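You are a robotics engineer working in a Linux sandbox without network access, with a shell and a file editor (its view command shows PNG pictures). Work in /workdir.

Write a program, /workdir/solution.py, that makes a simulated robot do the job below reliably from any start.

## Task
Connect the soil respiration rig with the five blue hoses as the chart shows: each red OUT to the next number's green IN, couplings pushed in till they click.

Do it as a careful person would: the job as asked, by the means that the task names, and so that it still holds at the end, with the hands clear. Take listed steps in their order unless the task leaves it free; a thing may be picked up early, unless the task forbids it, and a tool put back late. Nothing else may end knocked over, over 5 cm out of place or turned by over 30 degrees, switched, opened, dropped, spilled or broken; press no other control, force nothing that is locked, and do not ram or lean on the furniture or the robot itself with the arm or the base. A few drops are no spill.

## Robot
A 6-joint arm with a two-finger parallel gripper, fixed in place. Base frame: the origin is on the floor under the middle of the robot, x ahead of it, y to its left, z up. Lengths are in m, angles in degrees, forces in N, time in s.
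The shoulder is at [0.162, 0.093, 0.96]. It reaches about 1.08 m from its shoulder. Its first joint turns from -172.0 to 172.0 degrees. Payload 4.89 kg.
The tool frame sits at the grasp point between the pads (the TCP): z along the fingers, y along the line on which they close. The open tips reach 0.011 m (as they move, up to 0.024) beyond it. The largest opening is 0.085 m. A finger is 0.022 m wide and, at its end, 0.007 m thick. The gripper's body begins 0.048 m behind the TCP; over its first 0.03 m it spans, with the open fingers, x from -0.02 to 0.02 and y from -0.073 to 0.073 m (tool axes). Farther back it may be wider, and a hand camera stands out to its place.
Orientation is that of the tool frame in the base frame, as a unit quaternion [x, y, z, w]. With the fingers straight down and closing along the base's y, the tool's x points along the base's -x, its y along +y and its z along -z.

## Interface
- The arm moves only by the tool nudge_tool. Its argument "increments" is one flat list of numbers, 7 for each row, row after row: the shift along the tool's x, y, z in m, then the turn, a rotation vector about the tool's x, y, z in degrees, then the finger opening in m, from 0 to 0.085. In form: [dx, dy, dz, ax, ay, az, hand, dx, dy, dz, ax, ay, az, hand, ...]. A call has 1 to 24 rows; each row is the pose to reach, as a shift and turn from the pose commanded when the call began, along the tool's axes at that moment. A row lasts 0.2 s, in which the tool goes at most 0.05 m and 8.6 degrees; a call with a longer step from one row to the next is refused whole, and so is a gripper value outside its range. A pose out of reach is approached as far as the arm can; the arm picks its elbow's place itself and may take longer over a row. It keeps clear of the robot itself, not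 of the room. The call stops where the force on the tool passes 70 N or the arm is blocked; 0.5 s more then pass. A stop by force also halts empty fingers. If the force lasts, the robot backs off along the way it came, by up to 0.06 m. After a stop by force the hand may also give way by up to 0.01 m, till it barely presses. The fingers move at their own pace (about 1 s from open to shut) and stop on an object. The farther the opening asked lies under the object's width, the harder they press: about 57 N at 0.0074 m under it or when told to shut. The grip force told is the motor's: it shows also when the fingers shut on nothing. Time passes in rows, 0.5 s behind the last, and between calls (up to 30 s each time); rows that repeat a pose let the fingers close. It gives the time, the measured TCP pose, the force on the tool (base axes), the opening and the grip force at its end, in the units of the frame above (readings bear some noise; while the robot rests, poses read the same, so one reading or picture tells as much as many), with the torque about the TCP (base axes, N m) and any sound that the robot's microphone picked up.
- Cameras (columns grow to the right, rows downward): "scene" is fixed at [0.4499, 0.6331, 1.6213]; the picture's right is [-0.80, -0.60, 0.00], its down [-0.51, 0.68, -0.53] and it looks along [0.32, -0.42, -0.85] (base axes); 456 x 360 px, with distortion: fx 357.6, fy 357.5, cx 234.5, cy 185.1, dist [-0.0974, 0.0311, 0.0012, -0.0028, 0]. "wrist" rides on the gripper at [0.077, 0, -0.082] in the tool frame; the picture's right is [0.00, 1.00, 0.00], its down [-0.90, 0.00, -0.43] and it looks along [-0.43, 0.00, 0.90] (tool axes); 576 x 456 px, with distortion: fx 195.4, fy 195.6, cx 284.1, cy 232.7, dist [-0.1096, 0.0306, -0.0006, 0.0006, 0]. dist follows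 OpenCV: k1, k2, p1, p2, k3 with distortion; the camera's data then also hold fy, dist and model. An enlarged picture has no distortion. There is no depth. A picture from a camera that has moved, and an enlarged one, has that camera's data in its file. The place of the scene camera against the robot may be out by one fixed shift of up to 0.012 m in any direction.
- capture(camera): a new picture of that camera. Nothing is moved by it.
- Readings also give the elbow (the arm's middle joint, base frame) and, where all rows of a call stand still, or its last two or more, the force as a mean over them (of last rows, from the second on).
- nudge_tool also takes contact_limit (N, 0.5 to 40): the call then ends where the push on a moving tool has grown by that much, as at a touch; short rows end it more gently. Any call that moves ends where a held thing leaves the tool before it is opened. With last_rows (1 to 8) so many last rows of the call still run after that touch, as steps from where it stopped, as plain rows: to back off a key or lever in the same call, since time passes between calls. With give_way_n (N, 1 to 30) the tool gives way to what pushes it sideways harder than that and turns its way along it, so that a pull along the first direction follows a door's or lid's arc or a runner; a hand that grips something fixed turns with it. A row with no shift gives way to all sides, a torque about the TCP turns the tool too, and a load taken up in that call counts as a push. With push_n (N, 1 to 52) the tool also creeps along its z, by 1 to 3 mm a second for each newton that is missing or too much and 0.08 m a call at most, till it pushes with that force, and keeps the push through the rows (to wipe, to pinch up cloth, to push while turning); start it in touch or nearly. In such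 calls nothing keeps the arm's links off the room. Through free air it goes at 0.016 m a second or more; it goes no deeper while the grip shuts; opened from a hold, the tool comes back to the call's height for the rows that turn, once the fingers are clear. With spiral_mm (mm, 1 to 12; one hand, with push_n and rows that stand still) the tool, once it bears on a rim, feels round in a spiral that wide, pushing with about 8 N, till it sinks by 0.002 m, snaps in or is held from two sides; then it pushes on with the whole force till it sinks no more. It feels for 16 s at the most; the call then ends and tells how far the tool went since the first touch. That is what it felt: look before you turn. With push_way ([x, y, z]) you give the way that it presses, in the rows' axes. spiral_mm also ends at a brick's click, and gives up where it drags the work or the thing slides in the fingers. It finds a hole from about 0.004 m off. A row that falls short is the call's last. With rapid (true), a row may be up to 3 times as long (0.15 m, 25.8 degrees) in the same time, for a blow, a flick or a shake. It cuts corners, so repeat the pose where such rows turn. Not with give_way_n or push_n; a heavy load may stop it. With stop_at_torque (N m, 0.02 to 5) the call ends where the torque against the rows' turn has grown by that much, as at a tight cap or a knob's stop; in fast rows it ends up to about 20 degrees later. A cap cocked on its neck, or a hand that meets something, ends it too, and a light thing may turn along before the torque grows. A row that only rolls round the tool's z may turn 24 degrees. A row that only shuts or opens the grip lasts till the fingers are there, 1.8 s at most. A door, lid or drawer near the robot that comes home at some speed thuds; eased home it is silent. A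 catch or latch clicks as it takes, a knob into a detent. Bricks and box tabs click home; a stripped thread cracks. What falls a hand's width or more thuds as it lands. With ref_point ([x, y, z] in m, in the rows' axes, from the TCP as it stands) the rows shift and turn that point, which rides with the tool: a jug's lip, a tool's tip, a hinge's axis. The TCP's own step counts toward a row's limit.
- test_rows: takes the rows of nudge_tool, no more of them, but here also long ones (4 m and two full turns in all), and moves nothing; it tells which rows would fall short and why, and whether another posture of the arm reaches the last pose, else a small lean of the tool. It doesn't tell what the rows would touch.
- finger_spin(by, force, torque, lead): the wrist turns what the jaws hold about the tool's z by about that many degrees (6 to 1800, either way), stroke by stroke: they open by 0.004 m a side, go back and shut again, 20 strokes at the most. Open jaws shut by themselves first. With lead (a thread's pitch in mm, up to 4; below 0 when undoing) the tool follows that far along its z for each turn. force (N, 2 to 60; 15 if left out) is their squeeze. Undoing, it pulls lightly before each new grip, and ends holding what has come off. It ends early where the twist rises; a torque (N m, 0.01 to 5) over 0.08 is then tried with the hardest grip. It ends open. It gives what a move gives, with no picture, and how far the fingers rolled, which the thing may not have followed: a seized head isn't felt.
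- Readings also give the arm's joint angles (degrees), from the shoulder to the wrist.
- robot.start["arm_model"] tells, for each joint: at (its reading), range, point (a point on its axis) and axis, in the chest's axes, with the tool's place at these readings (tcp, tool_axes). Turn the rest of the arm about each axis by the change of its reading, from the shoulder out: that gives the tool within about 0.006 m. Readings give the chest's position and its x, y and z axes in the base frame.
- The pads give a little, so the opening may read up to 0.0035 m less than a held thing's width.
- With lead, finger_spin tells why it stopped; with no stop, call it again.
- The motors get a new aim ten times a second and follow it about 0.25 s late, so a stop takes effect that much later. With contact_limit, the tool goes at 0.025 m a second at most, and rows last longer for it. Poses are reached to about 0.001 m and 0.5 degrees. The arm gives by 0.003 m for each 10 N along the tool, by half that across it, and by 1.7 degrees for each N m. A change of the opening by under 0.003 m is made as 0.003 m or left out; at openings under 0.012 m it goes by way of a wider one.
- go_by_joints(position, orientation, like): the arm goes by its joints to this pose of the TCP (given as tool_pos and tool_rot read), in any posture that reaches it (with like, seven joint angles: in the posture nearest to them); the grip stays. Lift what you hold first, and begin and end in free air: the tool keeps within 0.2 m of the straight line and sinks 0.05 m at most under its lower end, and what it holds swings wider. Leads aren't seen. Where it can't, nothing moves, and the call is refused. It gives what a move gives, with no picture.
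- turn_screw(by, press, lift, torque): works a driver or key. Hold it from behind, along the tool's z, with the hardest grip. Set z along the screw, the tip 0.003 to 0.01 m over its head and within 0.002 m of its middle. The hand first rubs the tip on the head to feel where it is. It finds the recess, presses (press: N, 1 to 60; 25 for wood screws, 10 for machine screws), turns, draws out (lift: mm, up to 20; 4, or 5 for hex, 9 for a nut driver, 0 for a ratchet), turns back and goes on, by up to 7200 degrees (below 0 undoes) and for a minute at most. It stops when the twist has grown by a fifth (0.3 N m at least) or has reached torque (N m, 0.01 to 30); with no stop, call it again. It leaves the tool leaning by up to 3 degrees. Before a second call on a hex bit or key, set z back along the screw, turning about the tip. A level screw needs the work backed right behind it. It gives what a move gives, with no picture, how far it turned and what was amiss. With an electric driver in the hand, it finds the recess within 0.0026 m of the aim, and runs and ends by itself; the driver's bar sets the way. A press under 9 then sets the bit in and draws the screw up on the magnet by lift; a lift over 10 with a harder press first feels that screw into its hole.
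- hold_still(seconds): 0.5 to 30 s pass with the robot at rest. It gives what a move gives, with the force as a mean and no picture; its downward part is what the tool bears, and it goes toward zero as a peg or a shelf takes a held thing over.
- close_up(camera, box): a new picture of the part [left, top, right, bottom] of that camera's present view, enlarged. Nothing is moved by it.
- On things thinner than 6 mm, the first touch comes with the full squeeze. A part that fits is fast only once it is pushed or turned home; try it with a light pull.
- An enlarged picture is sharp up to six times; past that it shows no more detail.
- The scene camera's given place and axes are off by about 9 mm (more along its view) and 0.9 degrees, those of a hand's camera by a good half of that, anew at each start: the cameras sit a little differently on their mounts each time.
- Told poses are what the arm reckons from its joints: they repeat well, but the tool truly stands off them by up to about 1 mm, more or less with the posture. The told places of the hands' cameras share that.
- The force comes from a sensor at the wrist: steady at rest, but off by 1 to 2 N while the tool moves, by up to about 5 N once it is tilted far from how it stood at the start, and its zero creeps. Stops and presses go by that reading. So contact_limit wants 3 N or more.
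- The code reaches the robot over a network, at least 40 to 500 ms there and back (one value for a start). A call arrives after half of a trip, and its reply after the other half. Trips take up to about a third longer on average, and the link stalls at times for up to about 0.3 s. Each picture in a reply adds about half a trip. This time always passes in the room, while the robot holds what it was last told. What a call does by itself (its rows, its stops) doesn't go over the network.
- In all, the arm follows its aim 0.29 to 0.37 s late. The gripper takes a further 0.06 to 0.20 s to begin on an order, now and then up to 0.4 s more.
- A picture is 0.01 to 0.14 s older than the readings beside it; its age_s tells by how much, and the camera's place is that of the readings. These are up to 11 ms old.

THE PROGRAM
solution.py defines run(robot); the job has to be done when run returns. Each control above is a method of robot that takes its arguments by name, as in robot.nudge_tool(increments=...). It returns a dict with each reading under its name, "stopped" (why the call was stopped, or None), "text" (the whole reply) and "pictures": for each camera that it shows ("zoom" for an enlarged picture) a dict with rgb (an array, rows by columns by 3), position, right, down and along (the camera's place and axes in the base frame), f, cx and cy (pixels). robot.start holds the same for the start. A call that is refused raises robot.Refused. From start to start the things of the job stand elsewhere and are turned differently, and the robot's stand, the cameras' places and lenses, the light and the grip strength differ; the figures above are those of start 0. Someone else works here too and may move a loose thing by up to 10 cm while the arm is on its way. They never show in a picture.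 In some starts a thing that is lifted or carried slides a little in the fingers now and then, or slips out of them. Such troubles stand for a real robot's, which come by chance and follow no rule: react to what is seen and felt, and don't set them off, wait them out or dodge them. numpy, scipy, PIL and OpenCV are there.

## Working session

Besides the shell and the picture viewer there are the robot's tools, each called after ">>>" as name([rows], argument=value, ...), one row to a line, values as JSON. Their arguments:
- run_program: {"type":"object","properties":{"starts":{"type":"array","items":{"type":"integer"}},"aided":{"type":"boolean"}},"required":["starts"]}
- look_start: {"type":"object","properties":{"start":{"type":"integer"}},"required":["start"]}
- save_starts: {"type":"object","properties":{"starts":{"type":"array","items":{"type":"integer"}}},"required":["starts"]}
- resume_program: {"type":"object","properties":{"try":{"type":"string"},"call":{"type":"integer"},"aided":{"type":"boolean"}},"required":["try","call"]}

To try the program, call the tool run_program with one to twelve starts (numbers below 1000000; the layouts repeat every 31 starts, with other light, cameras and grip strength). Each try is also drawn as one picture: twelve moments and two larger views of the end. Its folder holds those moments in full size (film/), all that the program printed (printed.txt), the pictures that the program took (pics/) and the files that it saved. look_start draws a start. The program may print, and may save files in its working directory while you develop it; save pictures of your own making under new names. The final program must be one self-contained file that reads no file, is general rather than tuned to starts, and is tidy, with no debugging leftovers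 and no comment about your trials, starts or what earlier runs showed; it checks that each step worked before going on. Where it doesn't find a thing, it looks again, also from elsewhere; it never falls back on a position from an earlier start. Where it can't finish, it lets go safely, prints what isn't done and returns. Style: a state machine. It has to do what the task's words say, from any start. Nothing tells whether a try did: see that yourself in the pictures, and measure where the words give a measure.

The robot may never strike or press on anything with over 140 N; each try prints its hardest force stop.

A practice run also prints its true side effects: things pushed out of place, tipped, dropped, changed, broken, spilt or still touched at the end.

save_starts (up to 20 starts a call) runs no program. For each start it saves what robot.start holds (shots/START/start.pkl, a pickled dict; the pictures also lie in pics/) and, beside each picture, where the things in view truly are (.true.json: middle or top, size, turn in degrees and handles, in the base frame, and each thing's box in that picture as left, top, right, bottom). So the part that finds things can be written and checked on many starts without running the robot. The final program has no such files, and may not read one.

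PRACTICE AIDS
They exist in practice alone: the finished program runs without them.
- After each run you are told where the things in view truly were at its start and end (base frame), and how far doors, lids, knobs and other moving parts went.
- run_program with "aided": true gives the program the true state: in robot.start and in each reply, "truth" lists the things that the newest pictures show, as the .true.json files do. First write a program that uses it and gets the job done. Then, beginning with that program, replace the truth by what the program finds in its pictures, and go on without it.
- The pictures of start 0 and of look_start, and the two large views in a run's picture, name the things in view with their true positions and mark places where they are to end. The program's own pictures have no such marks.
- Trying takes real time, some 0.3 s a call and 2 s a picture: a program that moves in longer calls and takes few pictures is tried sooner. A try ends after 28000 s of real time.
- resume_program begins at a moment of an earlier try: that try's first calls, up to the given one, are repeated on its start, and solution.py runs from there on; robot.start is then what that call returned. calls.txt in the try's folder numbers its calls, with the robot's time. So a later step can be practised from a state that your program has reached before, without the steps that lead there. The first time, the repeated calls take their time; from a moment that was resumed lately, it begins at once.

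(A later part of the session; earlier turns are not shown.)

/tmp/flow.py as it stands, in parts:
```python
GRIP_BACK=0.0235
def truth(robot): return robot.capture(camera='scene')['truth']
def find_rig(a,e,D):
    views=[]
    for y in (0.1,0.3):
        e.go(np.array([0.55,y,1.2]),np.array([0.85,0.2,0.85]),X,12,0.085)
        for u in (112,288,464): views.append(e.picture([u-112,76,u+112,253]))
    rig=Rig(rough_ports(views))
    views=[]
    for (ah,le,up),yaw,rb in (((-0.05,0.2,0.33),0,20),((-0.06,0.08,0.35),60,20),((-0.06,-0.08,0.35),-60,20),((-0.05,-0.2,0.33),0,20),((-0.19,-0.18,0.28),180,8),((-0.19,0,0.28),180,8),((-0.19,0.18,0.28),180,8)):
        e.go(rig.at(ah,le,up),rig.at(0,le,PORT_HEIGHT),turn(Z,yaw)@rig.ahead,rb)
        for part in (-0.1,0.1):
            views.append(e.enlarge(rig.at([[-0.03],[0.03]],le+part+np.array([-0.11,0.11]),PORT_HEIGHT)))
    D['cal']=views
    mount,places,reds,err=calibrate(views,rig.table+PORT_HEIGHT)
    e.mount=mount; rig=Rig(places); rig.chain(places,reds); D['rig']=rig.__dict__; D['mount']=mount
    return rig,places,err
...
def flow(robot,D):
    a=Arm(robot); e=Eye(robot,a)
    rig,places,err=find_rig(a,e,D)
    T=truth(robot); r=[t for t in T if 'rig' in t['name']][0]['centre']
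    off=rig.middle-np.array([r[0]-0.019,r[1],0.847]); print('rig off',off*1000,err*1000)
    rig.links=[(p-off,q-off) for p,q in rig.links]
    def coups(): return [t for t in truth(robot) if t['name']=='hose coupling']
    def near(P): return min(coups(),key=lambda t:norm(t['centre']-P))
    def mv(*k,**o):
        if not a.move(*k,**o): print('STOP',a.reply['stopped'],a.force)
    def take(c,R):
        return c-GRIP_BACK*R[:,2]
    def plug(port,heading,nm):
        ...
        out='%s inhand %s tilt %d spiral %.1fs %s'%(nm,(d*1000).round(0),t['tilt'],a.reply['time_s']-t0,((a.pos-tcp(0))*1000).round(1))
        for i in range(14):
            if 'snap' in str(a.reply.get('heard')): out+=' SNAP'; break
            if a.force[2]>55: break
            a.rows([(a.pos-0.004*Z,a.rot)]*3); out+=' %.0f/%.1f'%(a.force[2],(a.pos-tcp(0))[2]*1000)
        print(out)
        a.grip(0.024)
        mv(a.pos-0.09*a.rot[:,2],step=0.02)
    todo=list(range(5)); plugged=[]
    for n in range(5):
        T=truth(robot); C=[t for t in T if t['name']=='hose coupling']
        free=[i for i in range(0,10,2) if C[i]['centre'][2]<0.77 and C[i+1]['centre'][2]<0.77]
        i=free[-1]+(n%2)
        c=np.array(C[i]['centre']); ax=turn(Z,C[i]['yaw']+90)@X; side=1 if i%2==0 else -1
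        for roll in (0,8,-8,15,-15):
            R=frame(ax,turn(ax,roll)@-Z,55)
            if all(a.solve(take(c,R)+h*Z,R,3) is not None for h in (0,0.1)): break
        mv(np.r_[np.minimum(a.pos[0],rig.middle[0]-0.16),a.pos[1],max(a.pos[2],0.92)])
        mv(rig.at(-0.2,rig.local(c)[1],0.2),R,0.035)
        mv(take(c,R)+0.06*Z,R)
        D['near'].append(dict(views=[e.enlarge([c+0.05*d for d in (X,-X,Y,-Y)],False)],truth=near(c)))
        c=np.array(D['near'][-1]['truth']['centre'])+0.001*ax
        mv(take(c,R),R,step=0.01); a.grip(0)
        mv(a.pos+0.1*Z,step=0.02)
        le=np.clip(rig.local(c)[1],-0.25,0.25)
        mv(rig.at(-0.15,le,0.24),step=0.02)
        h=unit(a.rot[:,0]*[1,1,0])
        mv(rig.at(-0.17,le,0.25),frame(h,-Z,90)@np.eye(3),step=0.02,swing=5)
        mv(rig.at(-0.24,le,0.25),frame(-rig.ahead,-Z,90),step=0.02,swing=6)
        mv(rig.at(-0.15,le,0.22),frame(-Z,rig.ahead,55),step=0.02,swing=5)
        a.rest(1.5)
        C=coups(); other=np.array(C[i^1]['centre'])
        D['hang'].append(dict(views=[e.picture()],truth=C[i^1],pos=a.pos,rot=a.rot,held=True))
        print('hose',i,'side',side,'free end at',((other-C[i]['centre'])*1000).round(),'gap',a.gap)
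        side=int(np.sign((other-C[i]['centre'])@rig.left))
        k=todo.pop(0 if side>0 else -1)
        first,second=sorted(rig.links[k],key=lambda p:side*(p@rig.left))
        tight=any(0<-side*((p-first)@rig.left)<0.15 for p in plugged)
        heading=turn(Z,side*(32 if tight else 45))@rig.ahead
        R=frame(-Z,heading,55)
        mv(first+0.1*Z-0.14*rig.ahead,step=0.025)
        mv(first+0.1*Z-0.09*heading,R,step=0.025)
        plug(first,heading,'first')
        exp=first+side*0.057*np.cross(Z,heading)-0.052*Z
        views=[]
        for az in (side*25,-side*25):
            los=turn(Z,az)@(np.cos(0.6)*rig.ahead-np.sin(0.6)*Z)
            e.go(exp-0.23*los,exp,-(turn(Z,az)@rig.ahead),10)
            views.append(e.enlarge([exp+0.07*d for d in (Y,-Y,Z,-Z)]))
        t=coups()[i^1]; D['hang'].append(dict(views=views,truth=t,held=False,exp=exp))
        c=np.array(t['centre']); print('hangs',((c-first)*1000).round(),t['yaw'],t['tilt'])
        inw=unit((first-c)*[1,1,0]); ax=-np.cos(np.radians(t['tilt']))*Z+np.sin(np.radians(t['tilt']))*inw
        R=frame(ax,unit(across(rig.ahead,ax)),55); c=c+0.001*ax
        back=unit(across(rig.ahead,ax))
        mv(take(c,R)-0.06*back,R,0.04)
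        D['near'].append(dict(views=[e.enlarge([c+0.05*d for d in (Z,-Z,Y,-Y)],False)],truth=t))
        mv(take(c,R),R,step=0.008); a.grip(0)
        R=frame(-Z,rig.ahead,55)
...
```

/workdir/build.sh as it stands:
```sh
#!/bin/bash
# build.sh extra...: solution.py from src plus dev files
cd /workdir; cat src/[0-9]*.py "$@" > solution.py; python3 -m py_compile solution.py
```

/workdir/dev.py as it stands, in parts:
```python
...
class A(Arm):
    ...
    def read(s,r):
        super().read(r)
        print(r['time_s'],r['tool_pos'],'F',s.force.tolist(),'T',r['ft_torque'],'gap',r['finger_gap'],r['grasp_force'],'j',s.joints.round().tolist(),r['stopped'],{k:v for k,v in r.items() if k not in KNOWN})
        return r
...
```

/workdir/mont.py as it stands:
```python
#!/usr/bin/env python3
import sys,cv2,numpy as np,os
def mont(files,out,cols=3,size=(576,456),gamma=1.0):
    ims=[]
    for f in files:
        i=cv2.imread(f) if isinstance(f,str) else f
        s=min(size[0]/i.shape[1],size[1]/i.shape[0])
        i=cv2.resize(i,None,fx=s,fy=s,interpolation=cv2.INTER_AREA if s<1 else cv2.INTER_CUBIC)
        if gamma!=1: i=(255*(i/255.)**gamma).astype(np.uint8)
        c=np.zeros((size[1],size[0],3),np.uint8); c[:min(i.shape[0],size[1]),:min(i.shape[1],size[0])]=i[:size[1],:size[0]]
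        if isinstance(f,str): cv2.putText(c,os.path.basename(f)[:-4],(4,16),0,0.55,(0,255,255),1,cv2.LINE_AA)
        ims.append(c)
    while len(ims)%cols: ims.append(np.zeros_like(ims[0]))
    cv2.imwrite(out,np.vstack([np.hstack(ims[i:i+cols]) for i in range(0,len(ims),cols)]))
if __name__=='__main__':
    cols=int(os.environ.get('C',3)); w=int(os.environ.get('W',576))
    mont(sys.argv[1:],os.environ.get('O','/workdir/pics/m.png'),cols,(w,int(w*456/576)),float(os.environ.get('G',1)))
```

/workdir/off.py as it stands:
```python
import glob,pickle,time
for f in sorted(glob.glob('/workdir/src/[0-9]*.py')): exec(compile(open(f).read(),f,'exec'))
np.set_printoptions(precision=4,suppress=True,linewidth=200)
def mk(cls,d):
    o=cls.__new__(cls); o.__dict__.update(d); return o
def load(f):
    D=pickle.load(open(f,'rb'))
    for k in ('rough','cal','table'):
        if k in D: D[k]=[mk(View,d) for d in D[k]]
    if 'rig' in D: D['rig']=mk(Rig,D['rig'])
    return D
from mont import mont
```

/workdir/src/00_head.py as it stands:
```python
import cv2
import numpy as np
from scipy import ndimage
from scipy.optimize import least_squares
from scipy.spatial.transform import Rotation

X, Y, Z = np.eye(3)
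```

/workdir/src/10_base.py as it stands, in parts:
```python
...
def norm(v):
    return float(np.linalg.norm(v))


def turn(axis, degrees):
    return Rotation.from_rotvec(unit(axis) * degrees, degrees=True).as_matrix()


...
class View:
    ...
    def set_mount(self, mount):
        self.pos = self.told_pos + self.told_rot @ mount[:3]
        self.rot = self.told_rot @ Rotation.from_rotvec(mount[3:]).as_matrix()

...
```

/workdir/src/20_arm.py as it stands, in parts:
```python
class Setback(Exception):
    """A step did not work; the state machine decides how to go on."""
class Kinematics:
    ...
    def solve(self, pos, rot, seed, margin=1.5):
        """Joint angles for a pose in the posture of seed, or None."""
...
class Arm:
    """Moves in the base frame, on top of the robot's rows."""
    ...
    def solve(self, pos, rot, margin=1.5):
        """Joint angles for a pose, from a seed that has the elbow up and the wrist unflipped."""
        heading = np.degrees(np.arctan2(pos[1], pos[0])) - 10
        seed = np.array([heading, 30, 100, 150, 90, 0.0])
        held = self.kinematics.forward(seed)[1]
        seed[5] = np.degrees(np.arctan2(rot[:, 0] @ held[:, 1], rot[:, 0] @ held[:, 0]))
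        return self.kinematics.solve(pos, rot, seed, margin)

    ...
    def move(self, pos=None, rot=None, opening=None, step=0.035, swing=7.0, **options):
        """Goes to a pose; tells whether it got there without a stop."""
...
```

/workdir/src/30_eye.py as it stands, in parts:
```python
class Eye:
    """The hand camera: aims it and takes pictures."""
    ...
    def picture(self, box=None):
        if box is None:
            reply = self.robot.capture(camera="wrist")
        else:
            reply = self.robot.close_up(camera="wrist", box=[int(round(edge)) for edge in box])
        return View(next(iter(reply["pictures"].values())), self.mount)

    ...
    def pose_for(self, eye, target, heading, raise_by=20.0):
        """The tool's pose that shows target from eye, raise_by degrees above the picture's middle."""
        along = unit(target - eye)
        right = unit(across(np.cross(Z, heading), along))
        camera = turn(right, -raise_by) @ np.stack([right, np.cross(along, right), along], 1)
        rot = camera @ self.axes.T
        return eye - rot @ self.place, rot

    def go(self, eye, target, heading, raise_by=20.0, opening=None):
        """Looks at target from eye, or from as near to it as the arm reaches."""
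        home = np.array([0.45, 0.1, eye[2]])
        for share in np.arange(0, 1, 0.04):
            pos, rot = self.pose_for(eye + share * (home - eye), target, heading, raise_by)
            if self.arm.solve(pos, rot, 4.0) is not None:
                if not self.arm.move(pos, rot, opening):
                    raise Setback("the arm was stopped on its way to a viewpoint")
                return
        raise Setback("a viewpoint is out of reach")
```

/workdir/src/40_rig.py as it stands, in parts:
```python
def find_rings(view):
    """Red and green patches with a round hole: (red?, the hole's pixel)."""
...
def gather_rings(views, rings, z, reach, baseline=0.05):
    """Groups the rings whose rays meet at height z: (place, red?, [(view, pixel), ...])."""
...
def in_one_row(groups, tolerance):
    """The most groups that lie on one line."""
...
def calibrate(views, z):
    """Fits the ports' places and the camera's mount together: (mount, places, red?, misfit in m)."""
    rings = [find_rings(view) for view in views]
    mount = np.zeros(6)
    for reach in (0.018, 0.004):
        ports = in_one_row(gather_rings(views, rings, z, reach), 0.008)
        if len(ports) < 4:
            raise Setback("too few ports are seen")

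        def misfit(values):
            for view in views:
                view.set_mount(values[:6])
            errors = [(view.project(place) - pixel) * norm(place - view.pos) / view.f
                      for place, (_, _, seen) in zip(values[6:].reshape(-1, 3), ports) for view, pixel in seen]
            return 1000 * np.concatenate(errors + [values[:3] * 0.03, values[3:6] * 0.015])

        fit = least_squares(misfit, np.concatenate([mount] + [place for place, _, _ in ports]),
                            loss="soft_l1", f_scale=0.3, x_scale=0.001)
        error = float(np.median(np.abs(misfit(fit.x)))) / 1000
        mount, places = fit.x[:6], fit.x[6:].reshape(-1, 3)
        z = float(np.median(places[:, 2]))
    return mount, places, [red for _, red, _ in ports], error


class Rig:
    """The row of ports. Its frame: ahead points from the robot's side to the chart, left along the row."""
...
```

>>> run_program(starts=[10,2,3], aided=true)

```text
start 10: the program crashed; ended at 22 s after 21 calls; force stops 0; side effects: none; picture: runs/013_start10/film.png
truly, at the start (base frame, m): air hose middle [0.568, 0.539, 0.744]; hose coupling middle [0.665, 0.58, 0.748], turned -87.0 degrees; hose coupling middle [0.668, 0.508, 0.748], turned -87.0 degrees; air hose middle [0.587, 0.362, 0.744]; hose coupling middle [0.686, 0.398, 0.748], turned -90.0 degrees; hose coupling middle [0.686, 0.326, 0.748], turned -90.0 degrees; air hose middle [0.549, 0.225, 0.744]; hose coupling middle [0.652, 0.203, 0.748], turned -122.0 degrees; hose coupling middle [0.614, 0.142, 0.748], turned -122.0 degrees; air hose middle [0.58, 0.087, 0.744]; hose coupling middle [0.682, 0.112, 0.748], turned -96.0 degrees; hose coupling middle [0.674, 0.04, 0.748],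 turned -96.0 degrees; air hose middle [0.506, -0.116, 0.744]; hose coupling middle [0.592, -0.055, 0.748], turned -75.0 degrees; hose coupling middle [0.611, -0.125, 0.748], turned -75.0 degrees; soil respiration rig middle [0.78, 0.2, 0.793], turned -90.0 degrees
truly, at the end (base frame, m): air hose middle [0.568, 0.539, 0.744]; hose coupling middle [0.665, 0.58, 0.748], turned -87.0 degrees; hose coupling middle [0.668, 0.508, 0.748], turned -87.0 degrees; air hose middle [0.587, 0.362, 0.744]; hose coupling middle [0.686, 0.398, 0.748], turned -90.0 degrees; hose coupling middle [0.686, 0.326, 0.748], turned -90.0 degrees; air hose middle [0.549, 0.225, 0.744]; hose coupling middle [0.652, 0.203, 0.748], turned -122.0 degrees; hose coupling middle [0.614, 0.142, 0.748], turned -122.0 degrees; air hose middle [0.58, 0.087, 0.744]; hose coupling middle [0.682, 0.112, 0.748], turned -96.0 degrees; hose coupling middle [0.674, 0.04, 0.748], turned -96.0 degrees; air hose middle [0.506, -0.116, 0.744]; hose coupling middle [0.592, -0.055, 0.748], turned -75.0 degrees; hose coupling middle [0.611, -0.125, 0.748], turned -75.0 degrees; soil respiration rig middle [0.78, 0.2, 0.793], turned -90.0 degrees
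Traceback (most recent call last):
  File "solution.py", line 444, in run
    try: flow(robot,D)
         ~~~~^^^^^^^^^
  File "solution.py", line 454, in flow
    rig,places,err=find_rig(a,e,D)
                   ~~~~~~~~^^^^^^^
  File "solution.py", line 435, in find_rig
    e.go(rig.at(ah,le,up),rig.at(0,le,PORT_HEIGHT),turn(Z,yaw)@rig.ahead,rb)
    ~~~~^^^^^^^^^^^^^^^^^^^^^^^^^^^^^^^^^^^^^^^^^^^^^^^^^^^^^^^^^^^^^^^^^^^^
  File "solution.py", line 275, in go
    raise Setback("a viewpoint is out of reach")
<run_path>.Setback: a viewpoint is out of reach

start 2: the program crashed; ended at 25 s after 25 calls; force stops 0; side effects: none; picture: runs/013_start2/film.png
truly, at the start (base frame, m): air hose middle [0.545, 0.447, 0.744]; hose coupling middle [0.644, 0.481, 0.748], turned -91.0 degrees; hose coupling middle [0.644, 0.409, 0.748], turned -91.0 degrees; air hose middle [0.582, 0.272, 0.744]; hose coupling middle [0.678, 0.314, 0.748], turned -87.0 degrees; hose coupling middle [0.682, 0.242, 0.748], turned -87.0 degrees; air hose middle [0.544, 0.162, 0.744]; hose coupling middle [0.647, 0.179, 0.748], turned -100.0 degrees; hose coupling middle [0.634, 0.108, 0.748], turned -100.0 degrees; air hose middle [0.556, -0.004, 0.748]; hose coupling middle [0.647, 0.02, 0.748], turned -85.0 degrees; hose coupling middle [0.652, -0.052, 0.749], turned -86.0 degrees; air hose middle [0.464, -0.015, 0.746]; hose coupling middle [0.564, 0.014, 0.749], turned -94.0 degrees; hose coupling middle [0.562, -0.058, 0.748], turned -95.0 degrees
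truly, at the end (base frame, m): air hose middle [0.545, 0.447, 0.744]; hose coupling middle [0.644, 0.481, 0.748], turned -91.0 degrees; hose coupling middle [0.644, 0.409, 0.748], turned -91.0 degrees; air hose middle [0.582, 0.272, 0.744]; hose coupling middle [0.678, 0.314, 0.748], turned -87.0 degrees; hose coupling middle [0.682, 0.242, 0.748], turned -87.0 degrees; air hose middle [0.544, 0.162, 0.744]; hose coupling middle [0.647, 0.179, 0.748], turned -100.0 degrees; hose coupling middle [0.634, 0.108, 0.748], turned -100.0 degrees; air hose middle [0.556, -0.004, 0.748]; hose coupling middle [0.647, 0.02, 0.748], turned -85.0 degrees; hose coupling middle [0.652, -0.052, 0.749], turned -86.0 degrees; air hose middle [0.464, -0.015, 0.746]; hose coupling middle [0.564, 0.014, 0.749], turned -94.0 degrees; hose coupling middle [0.562, -0.058, 0.748], turned -95.0 degrees; soil respiration rig middle [0.78, 0.15, 0.793], turned -90.0 degrees
Traceback (most recent call last):
  File "solution.py", line 444, in run
    try: flow(robot,D)
         ~~~~^^^^^^^^^
  File "solution.py", line 454, in flow
    rig,places,err=find_rig(a,e,D)
                   ~~~~~~~~^^^^^^^
  File "solution.py", line 435, in find_rig
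    e.go(rig.at(ah,le,up),rig.at(0,le,PORT_HEIGHT),turn(Z,yaw)@rig.ahead,rb)
    ~~~~^^^^^^^^^^^^^^^^^^^^^^^^^^^^^^^^^^^^^^^^^^^^^^^^^^^^^^^^^^^^^^^^^^^^
  File "solution.py", line 275, in go
    raise Setback("a viewpoint is out of reach")
<run_path>.Setback: a viewpoint is out of reach

start 3: the program crashed; ended at 39 s after 25 calls; force stops 0; side effects: none; picture: runs/013_start3/film.png
truly, at the start (base frame, m): air hose middle [0.536, 0.449, 0.744]; hose coupling middle [0.633, 0.49, 0.748], turned -87.0 degrees; hose coupling middle [0.637, 0.418, 0.748], turned -87.0 degrees; air hose middle [0.536, 0.276, 0.744]; hose coupling middle [0.639, 0.296, 0.748], turned -99.0 degrees; hose coupling middle [0.628, 0.225, 0.748], turned -99.0 degrees; air hose middle [0.532, 0.099, 0.747]; hose coupling middle [0.621, 0.157, 0.748], turned -76.0 degrees; hose coupling middle [0.634, 0.09, 0.748], turned -74.0 degrees; air hose middle [0.549, 0.023, 0.747]; hose coupling middle [0.645, -0.001, 0.749], turned -124.0 degrees; hose coupling middle [0.626, -0.047, 0.748], turned -114.0 degrees; air hose middle [0.564, -0.151, 0.744]; hose coupling middle [0.661, -0.112, 0.748], turned -88.0 degrees; hose coupling middle [0.663, -0.184, 0.748], turned -88.0 degrees
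truly, at the end (base frame, m): air hose middle [0.536, 0.449, 0.744]; hose coupling middle [0.637, 0.418, 0.748], turned -87.0 degrees; air hose middle [0.536, 0.276, 0.744]; hose coupling middle [0.639, 0.296, 0.748], turned -99.0 degrees; hose coupling middle [0.628, 0.225, 0.748], turned -99.0 degrees; air hose middle [0.532, 0.099, 0.747]; hose coupling middle [0.621, 0.157, 0.748], turned -76.0 degrees; hose coupling middle [0.634, 0.09, 0.748], turned -74.0 degrees; air hose middle [0.549, 0.023, 0.747]; hose coupling middle [0.645, -0.001, 0.749], turned -124.0 degrees; hose coupling middle [0.626, -0.047, 0.748], turned -114.0 degrees; air hose middle [0.564, -0.151, 0.744]; hose coupling middle [0.661, -0.112, 0.748], turned -88.0 degrees; hose coupling middle [0.663, -0.184, 0.748], turned -88.0 degrees; soil respiration rig middle [0.78, 0.15, 0.793], turned -90.0 degrees; hose chart middle [0.965, 0.109, 0.873], turned -93.0 degrees
Traceback (most recent call last):
  File "solution.py", line 444, in run
    try: flow(robot,D)
         ~~~~^^^^^^^^^
  File "solution.py", line 454, in flow
    rig,places,err=find_rig(a,e,D)
                   ~~~~~~~~^^^^^^^
  File "solution.py", line 435, in find_rig
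    e.go(rig.at(ah,le,up),rig.at(0,le,PORT_HEIGHT),turn(Z,yaw)@rig.ahead,rb)
    ~~~~^^^^^^^^^^^^^^^^^^^^^^^^^^^^^^^^^^^^^^^^^^^^^^^^^^^^^^^^^^^^^^^^^^^^
  File "solution.py", line 275, in go
    raise Setback("a viewpoint is out of reach")
<run_path>.Setback: a viewpoint is out of reach
```

```bash
cd /workdir && cat >> off.py <<'EOF'
class FakeRobot:
    def __init__(s,n=0): s.start=pickle.load(open(f'/workdir/shots/{n}/start.pkl','rb'))
    def capture(s,camera): return {'pictures':{'wrist':s.start['pictures']['wrist']}}
def frame(axis,belly,al):
    axis=np.array(axis,float); belly=np.array(belly,float); c,s=np.cos(np.radians(al)),np.sin(np.radians(al))
    z=c*axis+s*belly; x=s*axis-c*belly
    return np.stack([x,np.cross(z,x),z],1)
def fakerig(x,y): return Rig(np.array([[x,y-0.275,0.847],[x,y+0.275,0.847]]))
EOF
cat > /tmp/t.py <<'EOF'
exec(open('/workdir/off.py').read())
for n in range(20):
    s=FakeRobot(n).start; print(n,s['chest position'],np.round(s['arm_model']['point'][1],3),s['tool_pos'],end=' | ' if n%2==0 else '\n')
r=FakeRobot(0); a=Arm(r); e=Eye(r,a); K=a.kinematics
print(K.low,K.high); print(K.points,K.axes,K.tcp)
for x in (0.76,0.91):
  for y in (-0.2,0.1,0.4,0.6):
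    out=[]
    for el in (5,15,25,35):
        for hd in (0,45,-45):
            R=frame(-Z,turn(Z,hd)@X,90-el)
            out.append(''.join('x' if a.solve(np.array([x-b,y,z]),R) is None else '.' for b,z in ((0.02,0.87),(0.06,0.8),(0.15,0.96),(0.24,0.96))))
    print(x,y,out)
EOF
python3 /tmp/t.py
```

```text
0 [-0.0001, 0.0001, 0.96] [0.162 0.093 0.   ] [0.5045, -0.2888, 1.0658] | 1 [-0.0002, -0.0001, 0.96] [-0.021  0.112  0.   ] [0.3582, 0.3793, 1.0968]
2 [0.0002, -0.0002, 0.9601] [-0.009  0.12   0.   ] [0.4877, 0.3999, 1.1259] | 3 [0.0001, -0.0001, 0.9599] [-0.01   0.119  0.   ] [0.3703, 0.3371, 1.0835]
4 [-0.0, -0.0001, 0.9601] [0.047 0.137 0.   ] [0.5484, 0.1809, 1.0203] | 5 [-0.0001, 0.0002, 0.96] [0.047 0.137 0.   ] [0.5305, 0.18, 1.1179]
6 [-0.0, 0.0001, 0.9601] [-0.043  0.092  0.   ] [0.2479, 0.4107, 1.0194] | 7 [-0.0, -0.0002, 0.96] [-0.007  0.12   0.   ] [0.3809, 0.3324, 1.1027]
8 [-0.0, 0.0001, 0.96] [-0.057  0.073  0.   ] [0.2574, 0.5721, 1.0177] | 9 [-0.0001, -0.0, 0.96] [0.025 0.134 0.   ] [0.5714, 0.2709, 1.0457]
10 [-0.0001, -0.0, 0.96] [0.068 0.138 0.   ] [0.5502, 0.1073, 1.0405] | 11 [0.0001, 0.0, 0.9598] [0.054 0.138 0.   ] [0.5386, 0.1542, 1.0197]
12 [0.0002, 0.0, 0.9602] [0.026 0.134 0.   ] [0.5617, 0.2657, 1.1091] | 13 [0.0001, 0.0, 0.96] [0.076 0.137 0.   ] [0.6252, 0.068, 1.1153]
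14 [0.0001, -0.0001, 0.96] [0.072 0.137 0.   ] [0.5524, 0.0897, 1.0357] | 15 [0.0001, -0.0, 0.9601] [-0.034  0.101  0.   ] [0.3133, 0.421, 1.0696]
16 [-0.0002, 0.0, 0.96] [0.101 0.132 0.   ] [0.5728, -0.0202, 1.0268] | 17 [0.0, -0.0001, 0.96] [0.142 0.111 0.   ] [0.5524, -0.1984, 1.0647]
18 [0.0001, 0.0001, 0.96] [-0.026  0.108  0.   ] [0.3043, 0.3664, 1.0616] | 19 [-0.0001, 0.0001, 0.96] [0.028 0.134 0.   ] [0.5473, 0.2529, 1.0305]
[-170.  -95.    2.  -66. -170. -175.] [170. 112. 164. 273. 170. 175.]
[[ 0.06    0.      0.    ]
 [ 0.162   0.093   0.    ]
 [ 0.0842 -0.0162  0.4241]
 [ 0.3433 -0.3004  0.3479]
 [ 0.4371 -0.2148  0.3479]
 [ 0.5045 -0.2887  0.2479]] [[ 0.      0.      1.    ]
 [ 0.739   0.6737  0.    ]
 [ 0.739   0.6737  0.    ]
 [-0.739  -0.6737  0.    ]
 [-0.6737  0.739   0.    ]
 [ 0.0002  0.0002 -1.    ]] [ 0.5046 -0.2887  0.1058]
0.76 -0.2 ['....', 'xxx.', '....', '....', '....', '....', '....', '....', '....', '....', '....', '....']
0.76 0.1 ['...x', '...x', '....', '....', '....', '....', '....', '....', '....', '....', '....', '....']
0.76 0.4 ['....', '....', 'xxxx', '....', '....', '..x.', '....', '....', '....', '....', '....', '....']
0.76 0.6 ['....', '....', 'xxx.', '....', '....', 'x...', '....', '....', '....', '....', '....', '....']
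0.91 -0.2 ['....', 'xxxx', '....', '....', '....', '....', '....', '....', '....', '....', '....', '....']
0.91 0.1 ['....', '....', '....', '....', '....', '....', '....', '....', '....', '....', '....', '....']
0.91 0.4 ['....', '....', 'xxxx', '....', '....', '....', '....', '....', '....', '....', '....', '....']
0.91 0.6 ['xx..', '....', 'xxxx', 'x...', '....', 'xxx.', '....', '....', 'xxx.', '....', '....', 'xxx.']
```

```bash
cd /workdir && python3 - <<'EOF'
s=open('src/30_eye.py').read()
old=s[s.index("        home = np.array([0.45"):s.index('        raise Setback("a viewpoint is out of reach")')]
new='''        home = np.array([0.5, 0.1, eye[2]])
        for share, swivel in itertools.product(np.arange(0, 0.8, 0.05), (0, 14, -14)):
            pos, rot = self.pose_for(eye + share * (home - eye), target, turn(Z, swivel) @ heading, raise_by)
            if self.arm.solve(pos, rot, 4.0) is not None:
                if not self.arm.move(pos, rot, opening):
                    raise Setback("the arm was stopped on its way to a viewpoint")
                return
'''
s=s.replace(old,new); open('src/30_eye.py','w').write(s)
s=open('src/00_head.py').read(); s='import itertools\n\n'+s; open('src/00_head.py','w').write(s)
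s=open('/tmp/flow.py').read()
s=s.replace("((-0.05,0.2,0.33),0,20),((-0.06,0.08,0.35),60,20),((-0.06,-0.08,0.35),-60,20),((-0.05,-0.2,0.33),0,20),((-0.19,-0.18,0.28),180,8),((-0.19,0,0.28),180,8),((-0.19,0.18,0.28),180,8)",
"((-0.05,0.2,0.33),0,20),((-0.22,0.12,0.28),0,15),((-0.22,-0.12,0.28),0,15),((-0.05,-0.2,0.33),0,20),((-0.06,-0.08,0.35),-60,20),((-0.06,0.08,0.35),60,20),((-0.15,0,0.33),150,5)")
s=s.replace("-(turn(Z,az)@rig.ahead),10)","(turn(Z,az)@rig.ahead),10)")
# tracking of the truth
s=s.replace("def truth(robot): return robot.capture(camera='scene')['truth']","""def truth(robot):
    T=robot.capture(camera='scene')['truth']
    for t in robot.capture(camera='wrist')['truth']:
        if not any(u['name']==t['name'] and norm(np.array(u['centre'])-t['centre'])<0.008 for u in T): T.append(t)
    return T""")
s=s.replace("""    todo=list(range(5)); plugged=[]
""","""    todo=list(range(5)); plugged=[]
    C0=[t for t in robot.start['truth'] if t['name']=='hose coupling']; print(len(C0))
""")
s=s.replace("""        T=truth(robot); C=[t for t in T if t['name']=='hose coupling']
        free=[i for i in range(0,10,2) if C[i]['centre'][2]<0.77 and C[i+1]['centre'][2]<0.77]
        i=free[-1]+(n%2)
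        c=np.array(C[i]['centre']); ax=turn(Z,C[i]['yaw']+90)@X; side=1 if i%2==0 else -1
""","""        i=8-2*n+(n%2)
        c=np.array(C0[i]['centre']); ax=turn(Z,C0[i]['yaw']+90)@X; side=1 if i%2==0 else -1
""")
s=s.replace("""        C=coups(); other=np.array(C[i^1]['centre'])
        D['hang'].append(dict(views=[e.picture()],truth=C[i^1],pos=a.pos,rot=a.rot,held=True))
        print('hose',i,'side',side,'free end at',((other-C[i]['centre'])*1000).round(),'gap',a.gap)
        side=int(np.sign((other-C[i]['centre'])@rig.left))
""","""        C=sorted(coups(),key=lambda t:norm(t['centre']-a.pos)); other=np.array(C[1]['centre'])
        D['hang'].append(dict(views=[e.picture()],truth=C[1],pos=a.pos,rot=a.rot,held=True))
        print('hose',i,'side',side,'free end at',((other-C[0]['centre'])*1000).round(),'gap',a.gap)
        side=int(np.sign((other-C[0]['centre'])@rig.left))
""")
s=s.replace("t=coups()[i^1]; D","t=near(exp); D")
s=s.replace("""    T=truth(robot); r=[t for t in T if 'rig' in t['name']][0]['centre']
""","""    T=truth(robot); r=[t for t in T if 'rig' in t['name']][0]['centre']
""")
open('/tmp/flow.py','w').write(s)
EOF
./build.sh dev.py /tmp/flow.py
```

```text
(no output)
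```

>>> run_program(starts=[10,3], aided=true)

```text
start 10: the program crashed; ended at 33 s after 30 calls; force stops 0; side effects: none; picture: runs/014_start10/film.png
truly, at the start (base frame, m): air hose middle [0.568, 0.539, 0.744]; hose coupling middle [0.665, 0.58, 0.748], turned -87.0 degrees; hose coupling middle [0.668, 0.508, 0.748], turned -87.0 degrees; air hose middle [0.587, 0.362, 0.744]; hose coupling middle [0.686, 0.398, 0.748], turned -90.0 degrees; hose coupling middle [0.686, 0.326, 0.748], turned -90.0 degrees; air hose middle [0.549, 0.225, 0.744]; hose coupling middle [0.652, 0.203, 0.748], turned -122.0 degrees; hose coupling middle [0.614, 0.142, 0.748], turned -122.0 degrees; air hose middle [0.58, 0.087, 0.744]; hose coupling middle [0.682, 0.112, 0.748], turned -96.0 degrees; hose coupling middle [0.674, 0.04, 0.748], turned -96.0 degrees; air hose middle [0.506, -0.116, 0.744]; hose coupling middle [0.592, -0.055, 0.748], turned -75.0 degrees; hose coupling middle [0.611, -0.125, 0.748], turned -75.0 degrees; soil respiration rig middle [0.78, 0.2, 0.793], turned -90.0 degrees
truly, at the end (base frame, m): air hose middle [0.568, 0.539, 0.744]; hose coupling middle [0.665, 0.58, 0.748], turned -87.0 degrees; hose coupling middle [0.668, 0.508, 0.748], turned -87.0 degrees; air hose middle [0.587, 0.362, 0.744]; hose coupling middle [0.686, 0.398, 0.748], turned -90.0 degrees; hose coupling middle [0.686, 0.326, 0.748], turned -90.0 degrees; air hose middle [0.549, 0.225, 0.744]; hose coupling middle [0.652, 0.203, 0.748], turned -122.0 degrees; hose coupling middle [0.614, 0.142, 0.748], turned -122.0 degrees; air hose middle [0.58, 0.087, 0.744]; hose coupling middle [0.682, 0.112, 0.748], turned -96.0 degrees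; hose coupling middle [0.674, 0.04, 0.748], turned -96.0 degrees; air hose middle [0.506, -0.116, 0.744]; hose coupling middle [0.592, -0.055, 0.748], turned -75.0 degrees; hose coupling middle [0.611, -0.125, 0.748], turned -75.0 degrees; soil respiration rig middle [0.78, 0.2, 0.793], turned -90.0 degrees
Traceback (most recent call last):
  File "solution.py", line 450, in run
    try: flow(robot,D)
         ~~~~^^^^^^^^^
  File "solution.py", line 460, in flow
    rig,places,err=find_rig(a,e,D)
                   ~~~~~~~~^^^^^^^
  File "solution.py", line 446, in find_rig
    e.mount=mount; rig=Rig(places); rig.chain(places,reds); D['rig']=rig.__dict__; D['mount']=mount
                                    ~~~~~~~~~^^^^^^^^^^^^^
  File "solution.py", line 400, in chain
    raise Setback("the ports seen do not make up the six stations")
<run_path>.Setback: the ports seen do not make up the six stations

start 3: the program crashed; ended at 45 s after 30 calls; force stops 0; side effects: none; picture: runs/014_start3/film.png
truly, at the start (base frame, m): air hose middle [0.536, 0.449, 0.744]; hose coupling middle [0.633, 0.49, 0.748], turned -87.0 degrees; hose coupling middle [0.637, 0.418, 0.748], turned -87.0 degrees; air hose middle [0.536, 0.276, 0.744]; hose coupling middle [0.639, 0.296, 0.748], turned -99.0 degrees; hose coupling middle [0.628, 0.225, 0.748], turned -99.0 degrees; air hose middle [0.532, 0.099, 0.747]; hose coupling middle [0.621, 0.157, 0.748], turned -76.0 degrees; hose coupling middle [0.634, 0.09, 0.748], turned -74.0 degrees; air hose middle [0.549, 0.023, 0.747]; hose coupling middle [0.645, -0.001, 0.749], turned -124.0 degrees; hose coupling middle [0.626, -0.047, 0.748], turned -114.0 degrees; air hose middle [0.564, -0.151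, 0.744]; hose coupling middle [0.661, -0.112, 0.748], turned -88.0 degrees; hose coupling middle [0.663, -0.184, 0.748], turned -88.0 degrees
truly, at the end (base frame, m): air hose middle [0.536, 0.449, 0.744]; hose coupling middle [0.633, 0.49, 0.748], turned -87.0 degrees; hose coupling middle [0.637, 0.418, 0.748], turned -87.0 degrees; air hose middle [0.536, 0.276, 0.744]; hose coupling middle [0.639, 0.296, 0.748], turned -99.0 degrees; hose coupling middle [0.628, 0.225, 0.748], turned -99.0 degrees; air hose middle [0.532, 0.099, 0.747]; hose coupling middle [0.621, 0.157, 0.748], turned -76.0 degrees; hose coupling middle [0.634, 0.09, 0.748], turned -74.0 degrees; air hose middle [0.549, 0.023, 0.747]; hose coupling middle [0.645, -0.001, 0.749], turned -124.0 degrees; hose coupling middle [0.626, -0.047, 0.748], turned -114.0 degrees; air hose middle [0.564, -0.151, 0.744]; hose coupling middle [0.661, -0.112, 0.748], turned -88.0 degrees; hose coupling middle [0.663, -0.184, 0.748], turned -88.0 degrees; soil respiration rig middle [0.78, 0.15, 0.793], turned -90.0 degrees
Traceback (most recent call last):
  File "solution.py", line 450, in run
    try: flow(robot,D)
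         ~~~~^^^^^^^^^
  File "solution.py", line 460, in flow
    rig,places,err=find_rig(a,e,D)
                   ~~~~~~~~^^^^^^^
  File "solution.py", line 446, in find_rig
    e.mount=mount; rig=Rig(places); rig.chain(places,reds); D['rig']=rig.__dict__; D['mount']=mount
                                    ~~~~~~~~~^^^^^^^^^^^^^
  File "solution.py", line 400, in chain
    raise Setback("the ports seen do not make up the six stations")
<run_path>.Setback: the ports seen do not make up the six stations
```

```bash
cd /workdir && cat >> off.py <<'EOF'
def load2(f):
    def c(o):
        if isinstance(o,tuple) and len(o)==2 and isinstance(o[0],str) and o[0]=='view': return mk(View,o[1])
        if isinstance(o,dict): return {k:c(v) for k,v in o.items()}
        if isinstance(o,list): return [c(v) for v in o]
        return o
    D=c(pickle.load(open(f,'rb')))
    if 'rig' in D: D['rig']=mk(Rig,D['rig'])
    return D
EOF
cat > /tmp/t.py <<'EOF'
exec(open('/workdir/off.py').read())
D=load2('runs/014_start10/d.pkl')
ims=[]
for v in D['cal']:
    im=v.rgb[...,::-1].copy()
    for red,p in find_rings(v): cv2.circle(im,tuple(int(x) for x in p),24,(0,255,255),2)
    ims.append(im)
mont(ims,'pics/m.png',5,(340,270))
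for v in D['cal']: v.set_mount(np.zeros(6))
m,P,r,e=calibrate(D['cal'],0.847); print(m,e); print(np.c_[P,r][np.argsort(P[:,1])])
EOF
python3 /tmp/t.py
```

```text
[-0.0043  0.0024 -0.006  -0.002  -0.0001 -0.0052] 5.309916247079879e-05
[[ 0.7609 -0.0761  0.8466  0.    ]
 [ 0.761   0.0019  0.8464  0.    ]
 [ 0.761   0.042   0.8464  1.    ]
 [ 0.7609  0.1201  0.8466  1.    ]
 [ 0.7609  0.16    0.8465  0.    ]
 [ 0.7608  0.238   0.8468  0.    ]
 [ 0.7609  0.278   0.8468  1.    ]
 [ 0.761   0.356   0.8465  1.    ]
 [ 0.761   0.396   0.8464  0.    ]]
```

View /workdir/pics/m.png

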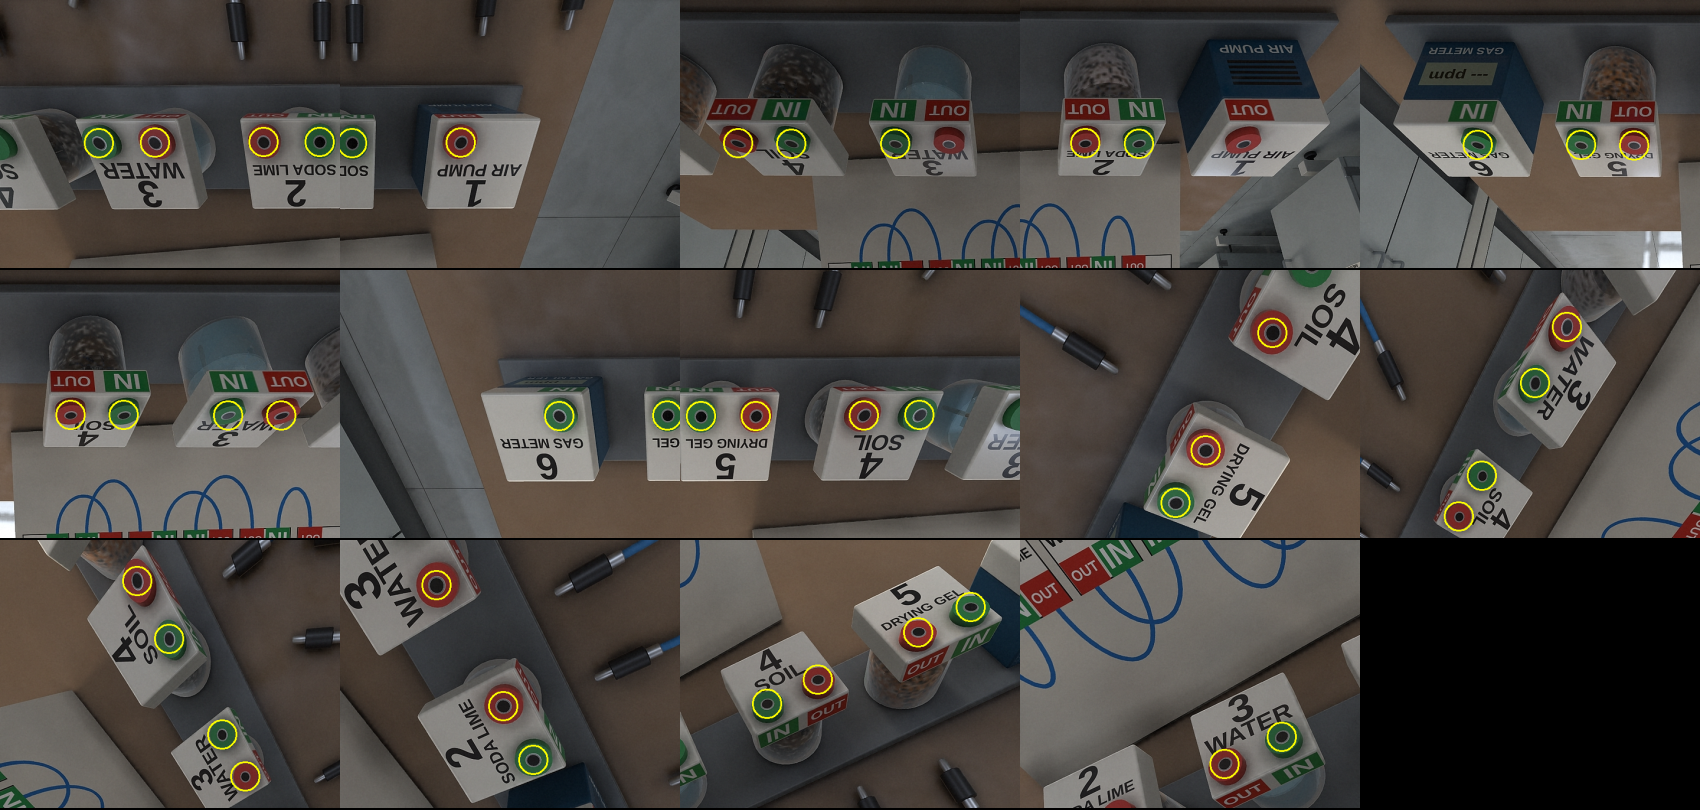

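```bash
cd /workdir && python3 - <<'EOF'
s=open('src/40_rig.py').read()
s=s.replace('''        error = float(np.median(np.abs(misfit(fit.x)))) / 1000
        mount, places = fit.x[:6], fit.x[6:].reshape(-1, 3)
        z = float(np.median(places[:, 2]))
    return mount, places, [red for _, red, _ in ports], error
''','''        if np.median(np.abs(misfit(fit.x))) > 1.0 and reach < 0.01:
            raise Setback("the views of the ports do not agree")
        mount, z = fit.x[:6], float(np.median(fit.x[8::3]))
    ports = in_one_row(gather_rings(views, rings, z, 0.006, 0.0), 0.004)
    return mount, np.array([place for place, _, _ in ports]), [red for _, red, _ in ports]
''').replace("(mount, places, red?, misfit in m)","(mount, places, red?)")
open('src/40_rig.py','w').write(s)
s=open('/tmp/flow.py').read()
s=s.replace("mount,places,reds,err=calibrate","err=0; mount,places,reds=calibrate")
open('/tmp/flow.py','w').write(s)
EOF
./build.sh dev.py /tmp/flow.py
```

```text
(no output)
```

>>> run_program(starts=[10,3], aided=true)

```text
start 10: the program ran to its end; ended at 709 s after 435 calls; force stops 0; side effects: none; picture: runs/015_start10/film.png
truly, at the start (base frame, m): air hose middle [0.568, 0.539, 0.744]; hose coupling middle [0.665, 0.58, 0.748], turned -87.0 degrees; hose coupling middle [0.668, 0.508, 0.748], turned -87.0 degrees; air hose middle [0.587, 0.362, 0.744]; hose coupling middle [0.686, 0.398, 0.748], turned -90.0 degrees; hose coupling middle [0.686, 0.326, 0.748], turned -90.0 degrees; air hose middle [0.549, 0.225, 0.744]; hose coupling middle [0.652, 0.203, 0.748], turned -122.0 degrees; hose coupling middle [0.614, 0.142, 0.748], turned -122.0 degrees; air hose middle [0.58, 0.087, 0.744]; hose coupling middle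 [0.682, 0.112, 0.748], turned -96.0 degrees; hose coupling middle [0.674, 0.04, 0.748], turned -96.0 degrees; air hose middle [0.506, -0.116, 0.744]; hose coupling middle [0.592, -0.055, 0.748], turned -75.0 degrees; hose coupling middle [0.611, -0.125, 0.748], turned -75.0 degrees; soil respiration rig middle [0.78, 0.2, 0.793], turned -90.0 degrees
truly, at the end (base frame, m): air hose middle [0.762, 0.222, 0.955]; hose coupling middle [0.76, 0.161, 0.859], turned 131.0 degrees; hose coupling middle [0.759, 0.279, 0.859], turned 133.0 degrees; air hose middle [0.764, 0.061, 0.955]; hose coupling middle [0.76, 0.003, 0.859], turned 70.0 degrees; hose coupling middle [0.76, 0.121, 0.859], turned 63.0 degrees; air hose middle [0.763, 0.299, 0.955]; hose coupling middle [0.76, 0.239, 0.859], turned 134.0 degrees; hose coupling middle [0.76, 0.356, 0.859], turned 137.0 degrees; air hose middle [0.763, -0.017, 0.956]; hose coupling middle [0.76, -0.075, 0.862], turned 19.0 degrees; hose coupling middle [0.76, 0.042, 0.859], turned 30.0 degrees; air hose middle [0.764, 0.439, 0.96]; hose coupling middle [0.761, 0.397, 0.864], turned 120.0 degrees; hose coupling middle [0.76, 0.475, 0.86], turned 112.0 degrees; soil respiration rig middle [0.78, 0.2, 0.793], turned -90.0 degrees
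rig off [-0.1912 -1.0582 -0.6849] 0
10
hose 8 side 1 free end at [  8.  54. -63.] gap 0.0161
first inhand [-0.  0.  1.] tilt 1 spiral 17.8s [ 2.3  1.7 -7.2] 15/-7.4 19/-9.2 26/-9.5 33/-9.8 40/-10.8 41/-14.5 45/-15.7 53/-15.8 61/-16.0
hangs [-22.  54. -51.] 120.0 17
second inhand [-0.  0.  1.] tilt 3 spiral 8.9s [-1.4 -0.6 -5.4] 6/-5.6 10/-8.2 15/-8.3 21/-9.3 27/-10.0 32/-11.3 34/-15.5 SNAP
hose 7 side -1 free end at [ -8. -56. -65.] gap 0.0151
first inhand [ 1. -0. -0.] tilt 1 spiral 17.7s [-1.8  2.7 -8.1] 13/-8.4 21/-9.1 26/-10.1 33/-10.4 32/-15.9 SNAP
hangs [-50. -24. -46.] 26.0 16
second inhand [-0. -0.  0.] tilt 2 spiral 17.9s [-4.4  0.  -5.7] 13/-5.9 17/-8.0 26/-8.3 33/-9.5 38/-11.6 38/-15.5 46/-15.7 55/-15.9 61/-16.0
hose 4 side 1 free end at [  4.  56. -65.] gap 0.0161
first inhand [-1. -1.  1.] tilt 1 spiral 6.5s [-0.7  0.4 -8.9] 10/-9.0 17/-9.7 23/-10.9 23/-15.4 SNAP
hangs [-39.  41. -52.] 136.0 17
STOP stopped in row 7: the arm was blocked (forearm on something outside); the commanded pose is now the measured one [-2.   0.  -1.7]
STOP stopped in row 8: the arm was blocked (forearm on something outside); the commanded pose is now the measured one [-1.9 -0.4 -1.2]
second inhand [ -1.   1. -15.] tilt 2 spiral 17.1s [-1.2 -3.5  6.5] 15/6.4 22/6.2 29/6.0 35/5.7 41/5.2 47/4.9 54/4.7 37/-10.9 SNAP
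hose 3 side -1 free end at [  6. -54. -63.] gap 0.0161
first inhand [0. 0. 1.] tilt 1 spiral 15.3s [-0.6 -1.1 -8.2] 5/-8.4 14/-9.1 21/-9.8 23/-14.3 SNAP
hangs [-23. -51. -53.] 63.0 17
second inhand [ 0.  0. -0.] tilt 2 spiral 6.1s [-2.3 -0.6 -6.6] 8/-6.8 15/-7.2 19/-9.0 21/-13.1 SNAP
hose 0 side 1 free end at [  4.  57. -66.] gap 0.0161
first inhand [-0. -0.  1.] tilt 1 spiral 11.3s [-1.7 -0.8 -8.9] 10/-9.0 18/-9.3 26/-9.7 33/-10.0 31/-15.8 SNAP
hangs [-36.  43. -47.] 128.0 17
second inhand [-0.  0.  1.] tilt 2 spiral 9.6s [-1.6  0.3 -7.5] 7/-7.7 12/-8.9 18/-9.5 24/-10.6 31/-11.0 31/-15.2 SNAP

start 3: the program crashed; ended at 215 s after 118 calls; force stops 0; side effects: none; picture: runs/015_start3/film.png
truly, at the start (base frame, m): air hose middle [0.536, 0.449, 0.744]; hose coupling middle [0.633, 0.49, 0.748], turned -87.0 degrees; hose coupling middle [0.637, 0.418, 0.748], turned -87.0 degrees; air hose middle [0.536, 0.276, 0.744]; hose coupling middle [0.639, 0.296, 0.748], turned -99.0 degrees; hose coupling middle [0.628, 0.225, 0.748], turned -99.0 degrees; air hose middle [0.532, 0.099, 0.747]; hose coupling middle [0.621, 0.157, 0.748], turned -76.0 degrees; hose coupling middle [0.634, 0.09, 0.748], turned -74.0 degrees; air hose middle [0.549, 0.023, 0.747]; hose coupling middle [0.645, -0.001, 0.749], turned -124.0 degrees; hose coupling middle [0.626, -0.047, 0.748], turned -114.0 degrees; air hose middle [0.564, -0.151, 0.744]; hose coupling middle [0.661, -0.112, 0.748], turned -88.0 degrees; hose coupling middle [0.663, -0.184, 0.748], turned -88.0 degrees
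truly, at the end (base frame, m): air hose middle [0.536, 0.449, 0.744]; hose coupling middle [0.633, 0.49, 0.748], turned -87.0 degrees; hose coupling middle [0.637, 0.418, 0.748], turned -87.0 degrees; air hose middle [0.551, 0.276, 0.744]; hose coupling middle [0.654, 0.295, 0.748], turned -101.0 degrees; hose coupling middle [0.641, 0.221, 0.748], turned -101.0 degrees; air hose middle [0.532, 0.099, 0.747]; hose coupling middle [0.621, 0.157, 0.748], turned -76.0 degrees; hose coupling middle [0.634, 0.09, 0.748], turned -74.0 degrees; air hose middle [0.549, 0.023, 0.747]; hose coupling middle [0.645, -0.001, 0.749], turned -124.0 degrees; hose coupling middle [0.626, -0.047, 0.748], turned -114.0 degrees; air hose middle [0.764, 0.393, 0.96]; hose coupling middle [0.762, 0.348, 0.866], turned 148.0 degrees; hose coupling middle [0.759, 0.425, 0.86], turned 136.0 degrees; soil respiration rig middle [0.78, 0.15, 0.793], turned -90.0 degrees
rig off [-0.6808  1.0016  0.0727] 0
10
hose 8 side 1 free end at [  8.  54. -63.] gap 0.016
first inhand [-1. -0. -1.] tilt 3 spiral 18.0s [ 3.4  3.8 -4.8] 13/-4.9 21/-5.1 26/-6.4 31/-6.6 39/-7.2 44/-9.8 44/-14.3 50/-14.7 56/-15.0
STOP stopped in row 4: the held thing left the tool; the commanded pose is now the measured one [ 1.   2.  -1.1]
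hangs [-36.  42. -44.] 144.0 17
second inhand [-0.  0.  1.] tilt 3 spiral 7.3s [-1.4 -0.2 -5. ] 7/-5.2 12/-6.2 14/-8.7 20/-8.9 26/-9.7 34/-10.1 35/-14.6 SNAP
Traceback (most recent call last):
  File "solution.py", line 451, in run
    try: flow(robot,D)
         ~~~~^^^^^^^^^
  File "solution.py", line 504, in flow
    mv(rig.at(-0.2,rig.local(c)[1],0.2),R,0.035)
    ~~^^^^^^^^^^^^^^^^^^^^^^^^^^^^^^^^^^^^^^^^^^
  File "solution.py", line 468, in mv
    if not a.move(*k,**o): print('STOP',a.reply['stopped'],a.force)
           ~~~~~~^^^^^^^^
  File "solution.py", line 206, in move
    poses = self.path(pos, rot, step, swing)
  File "solution.py", line 185, in path
    raise Setback("a pose is out of reach")
<run_path>.Setback: a pose is out of reach
```

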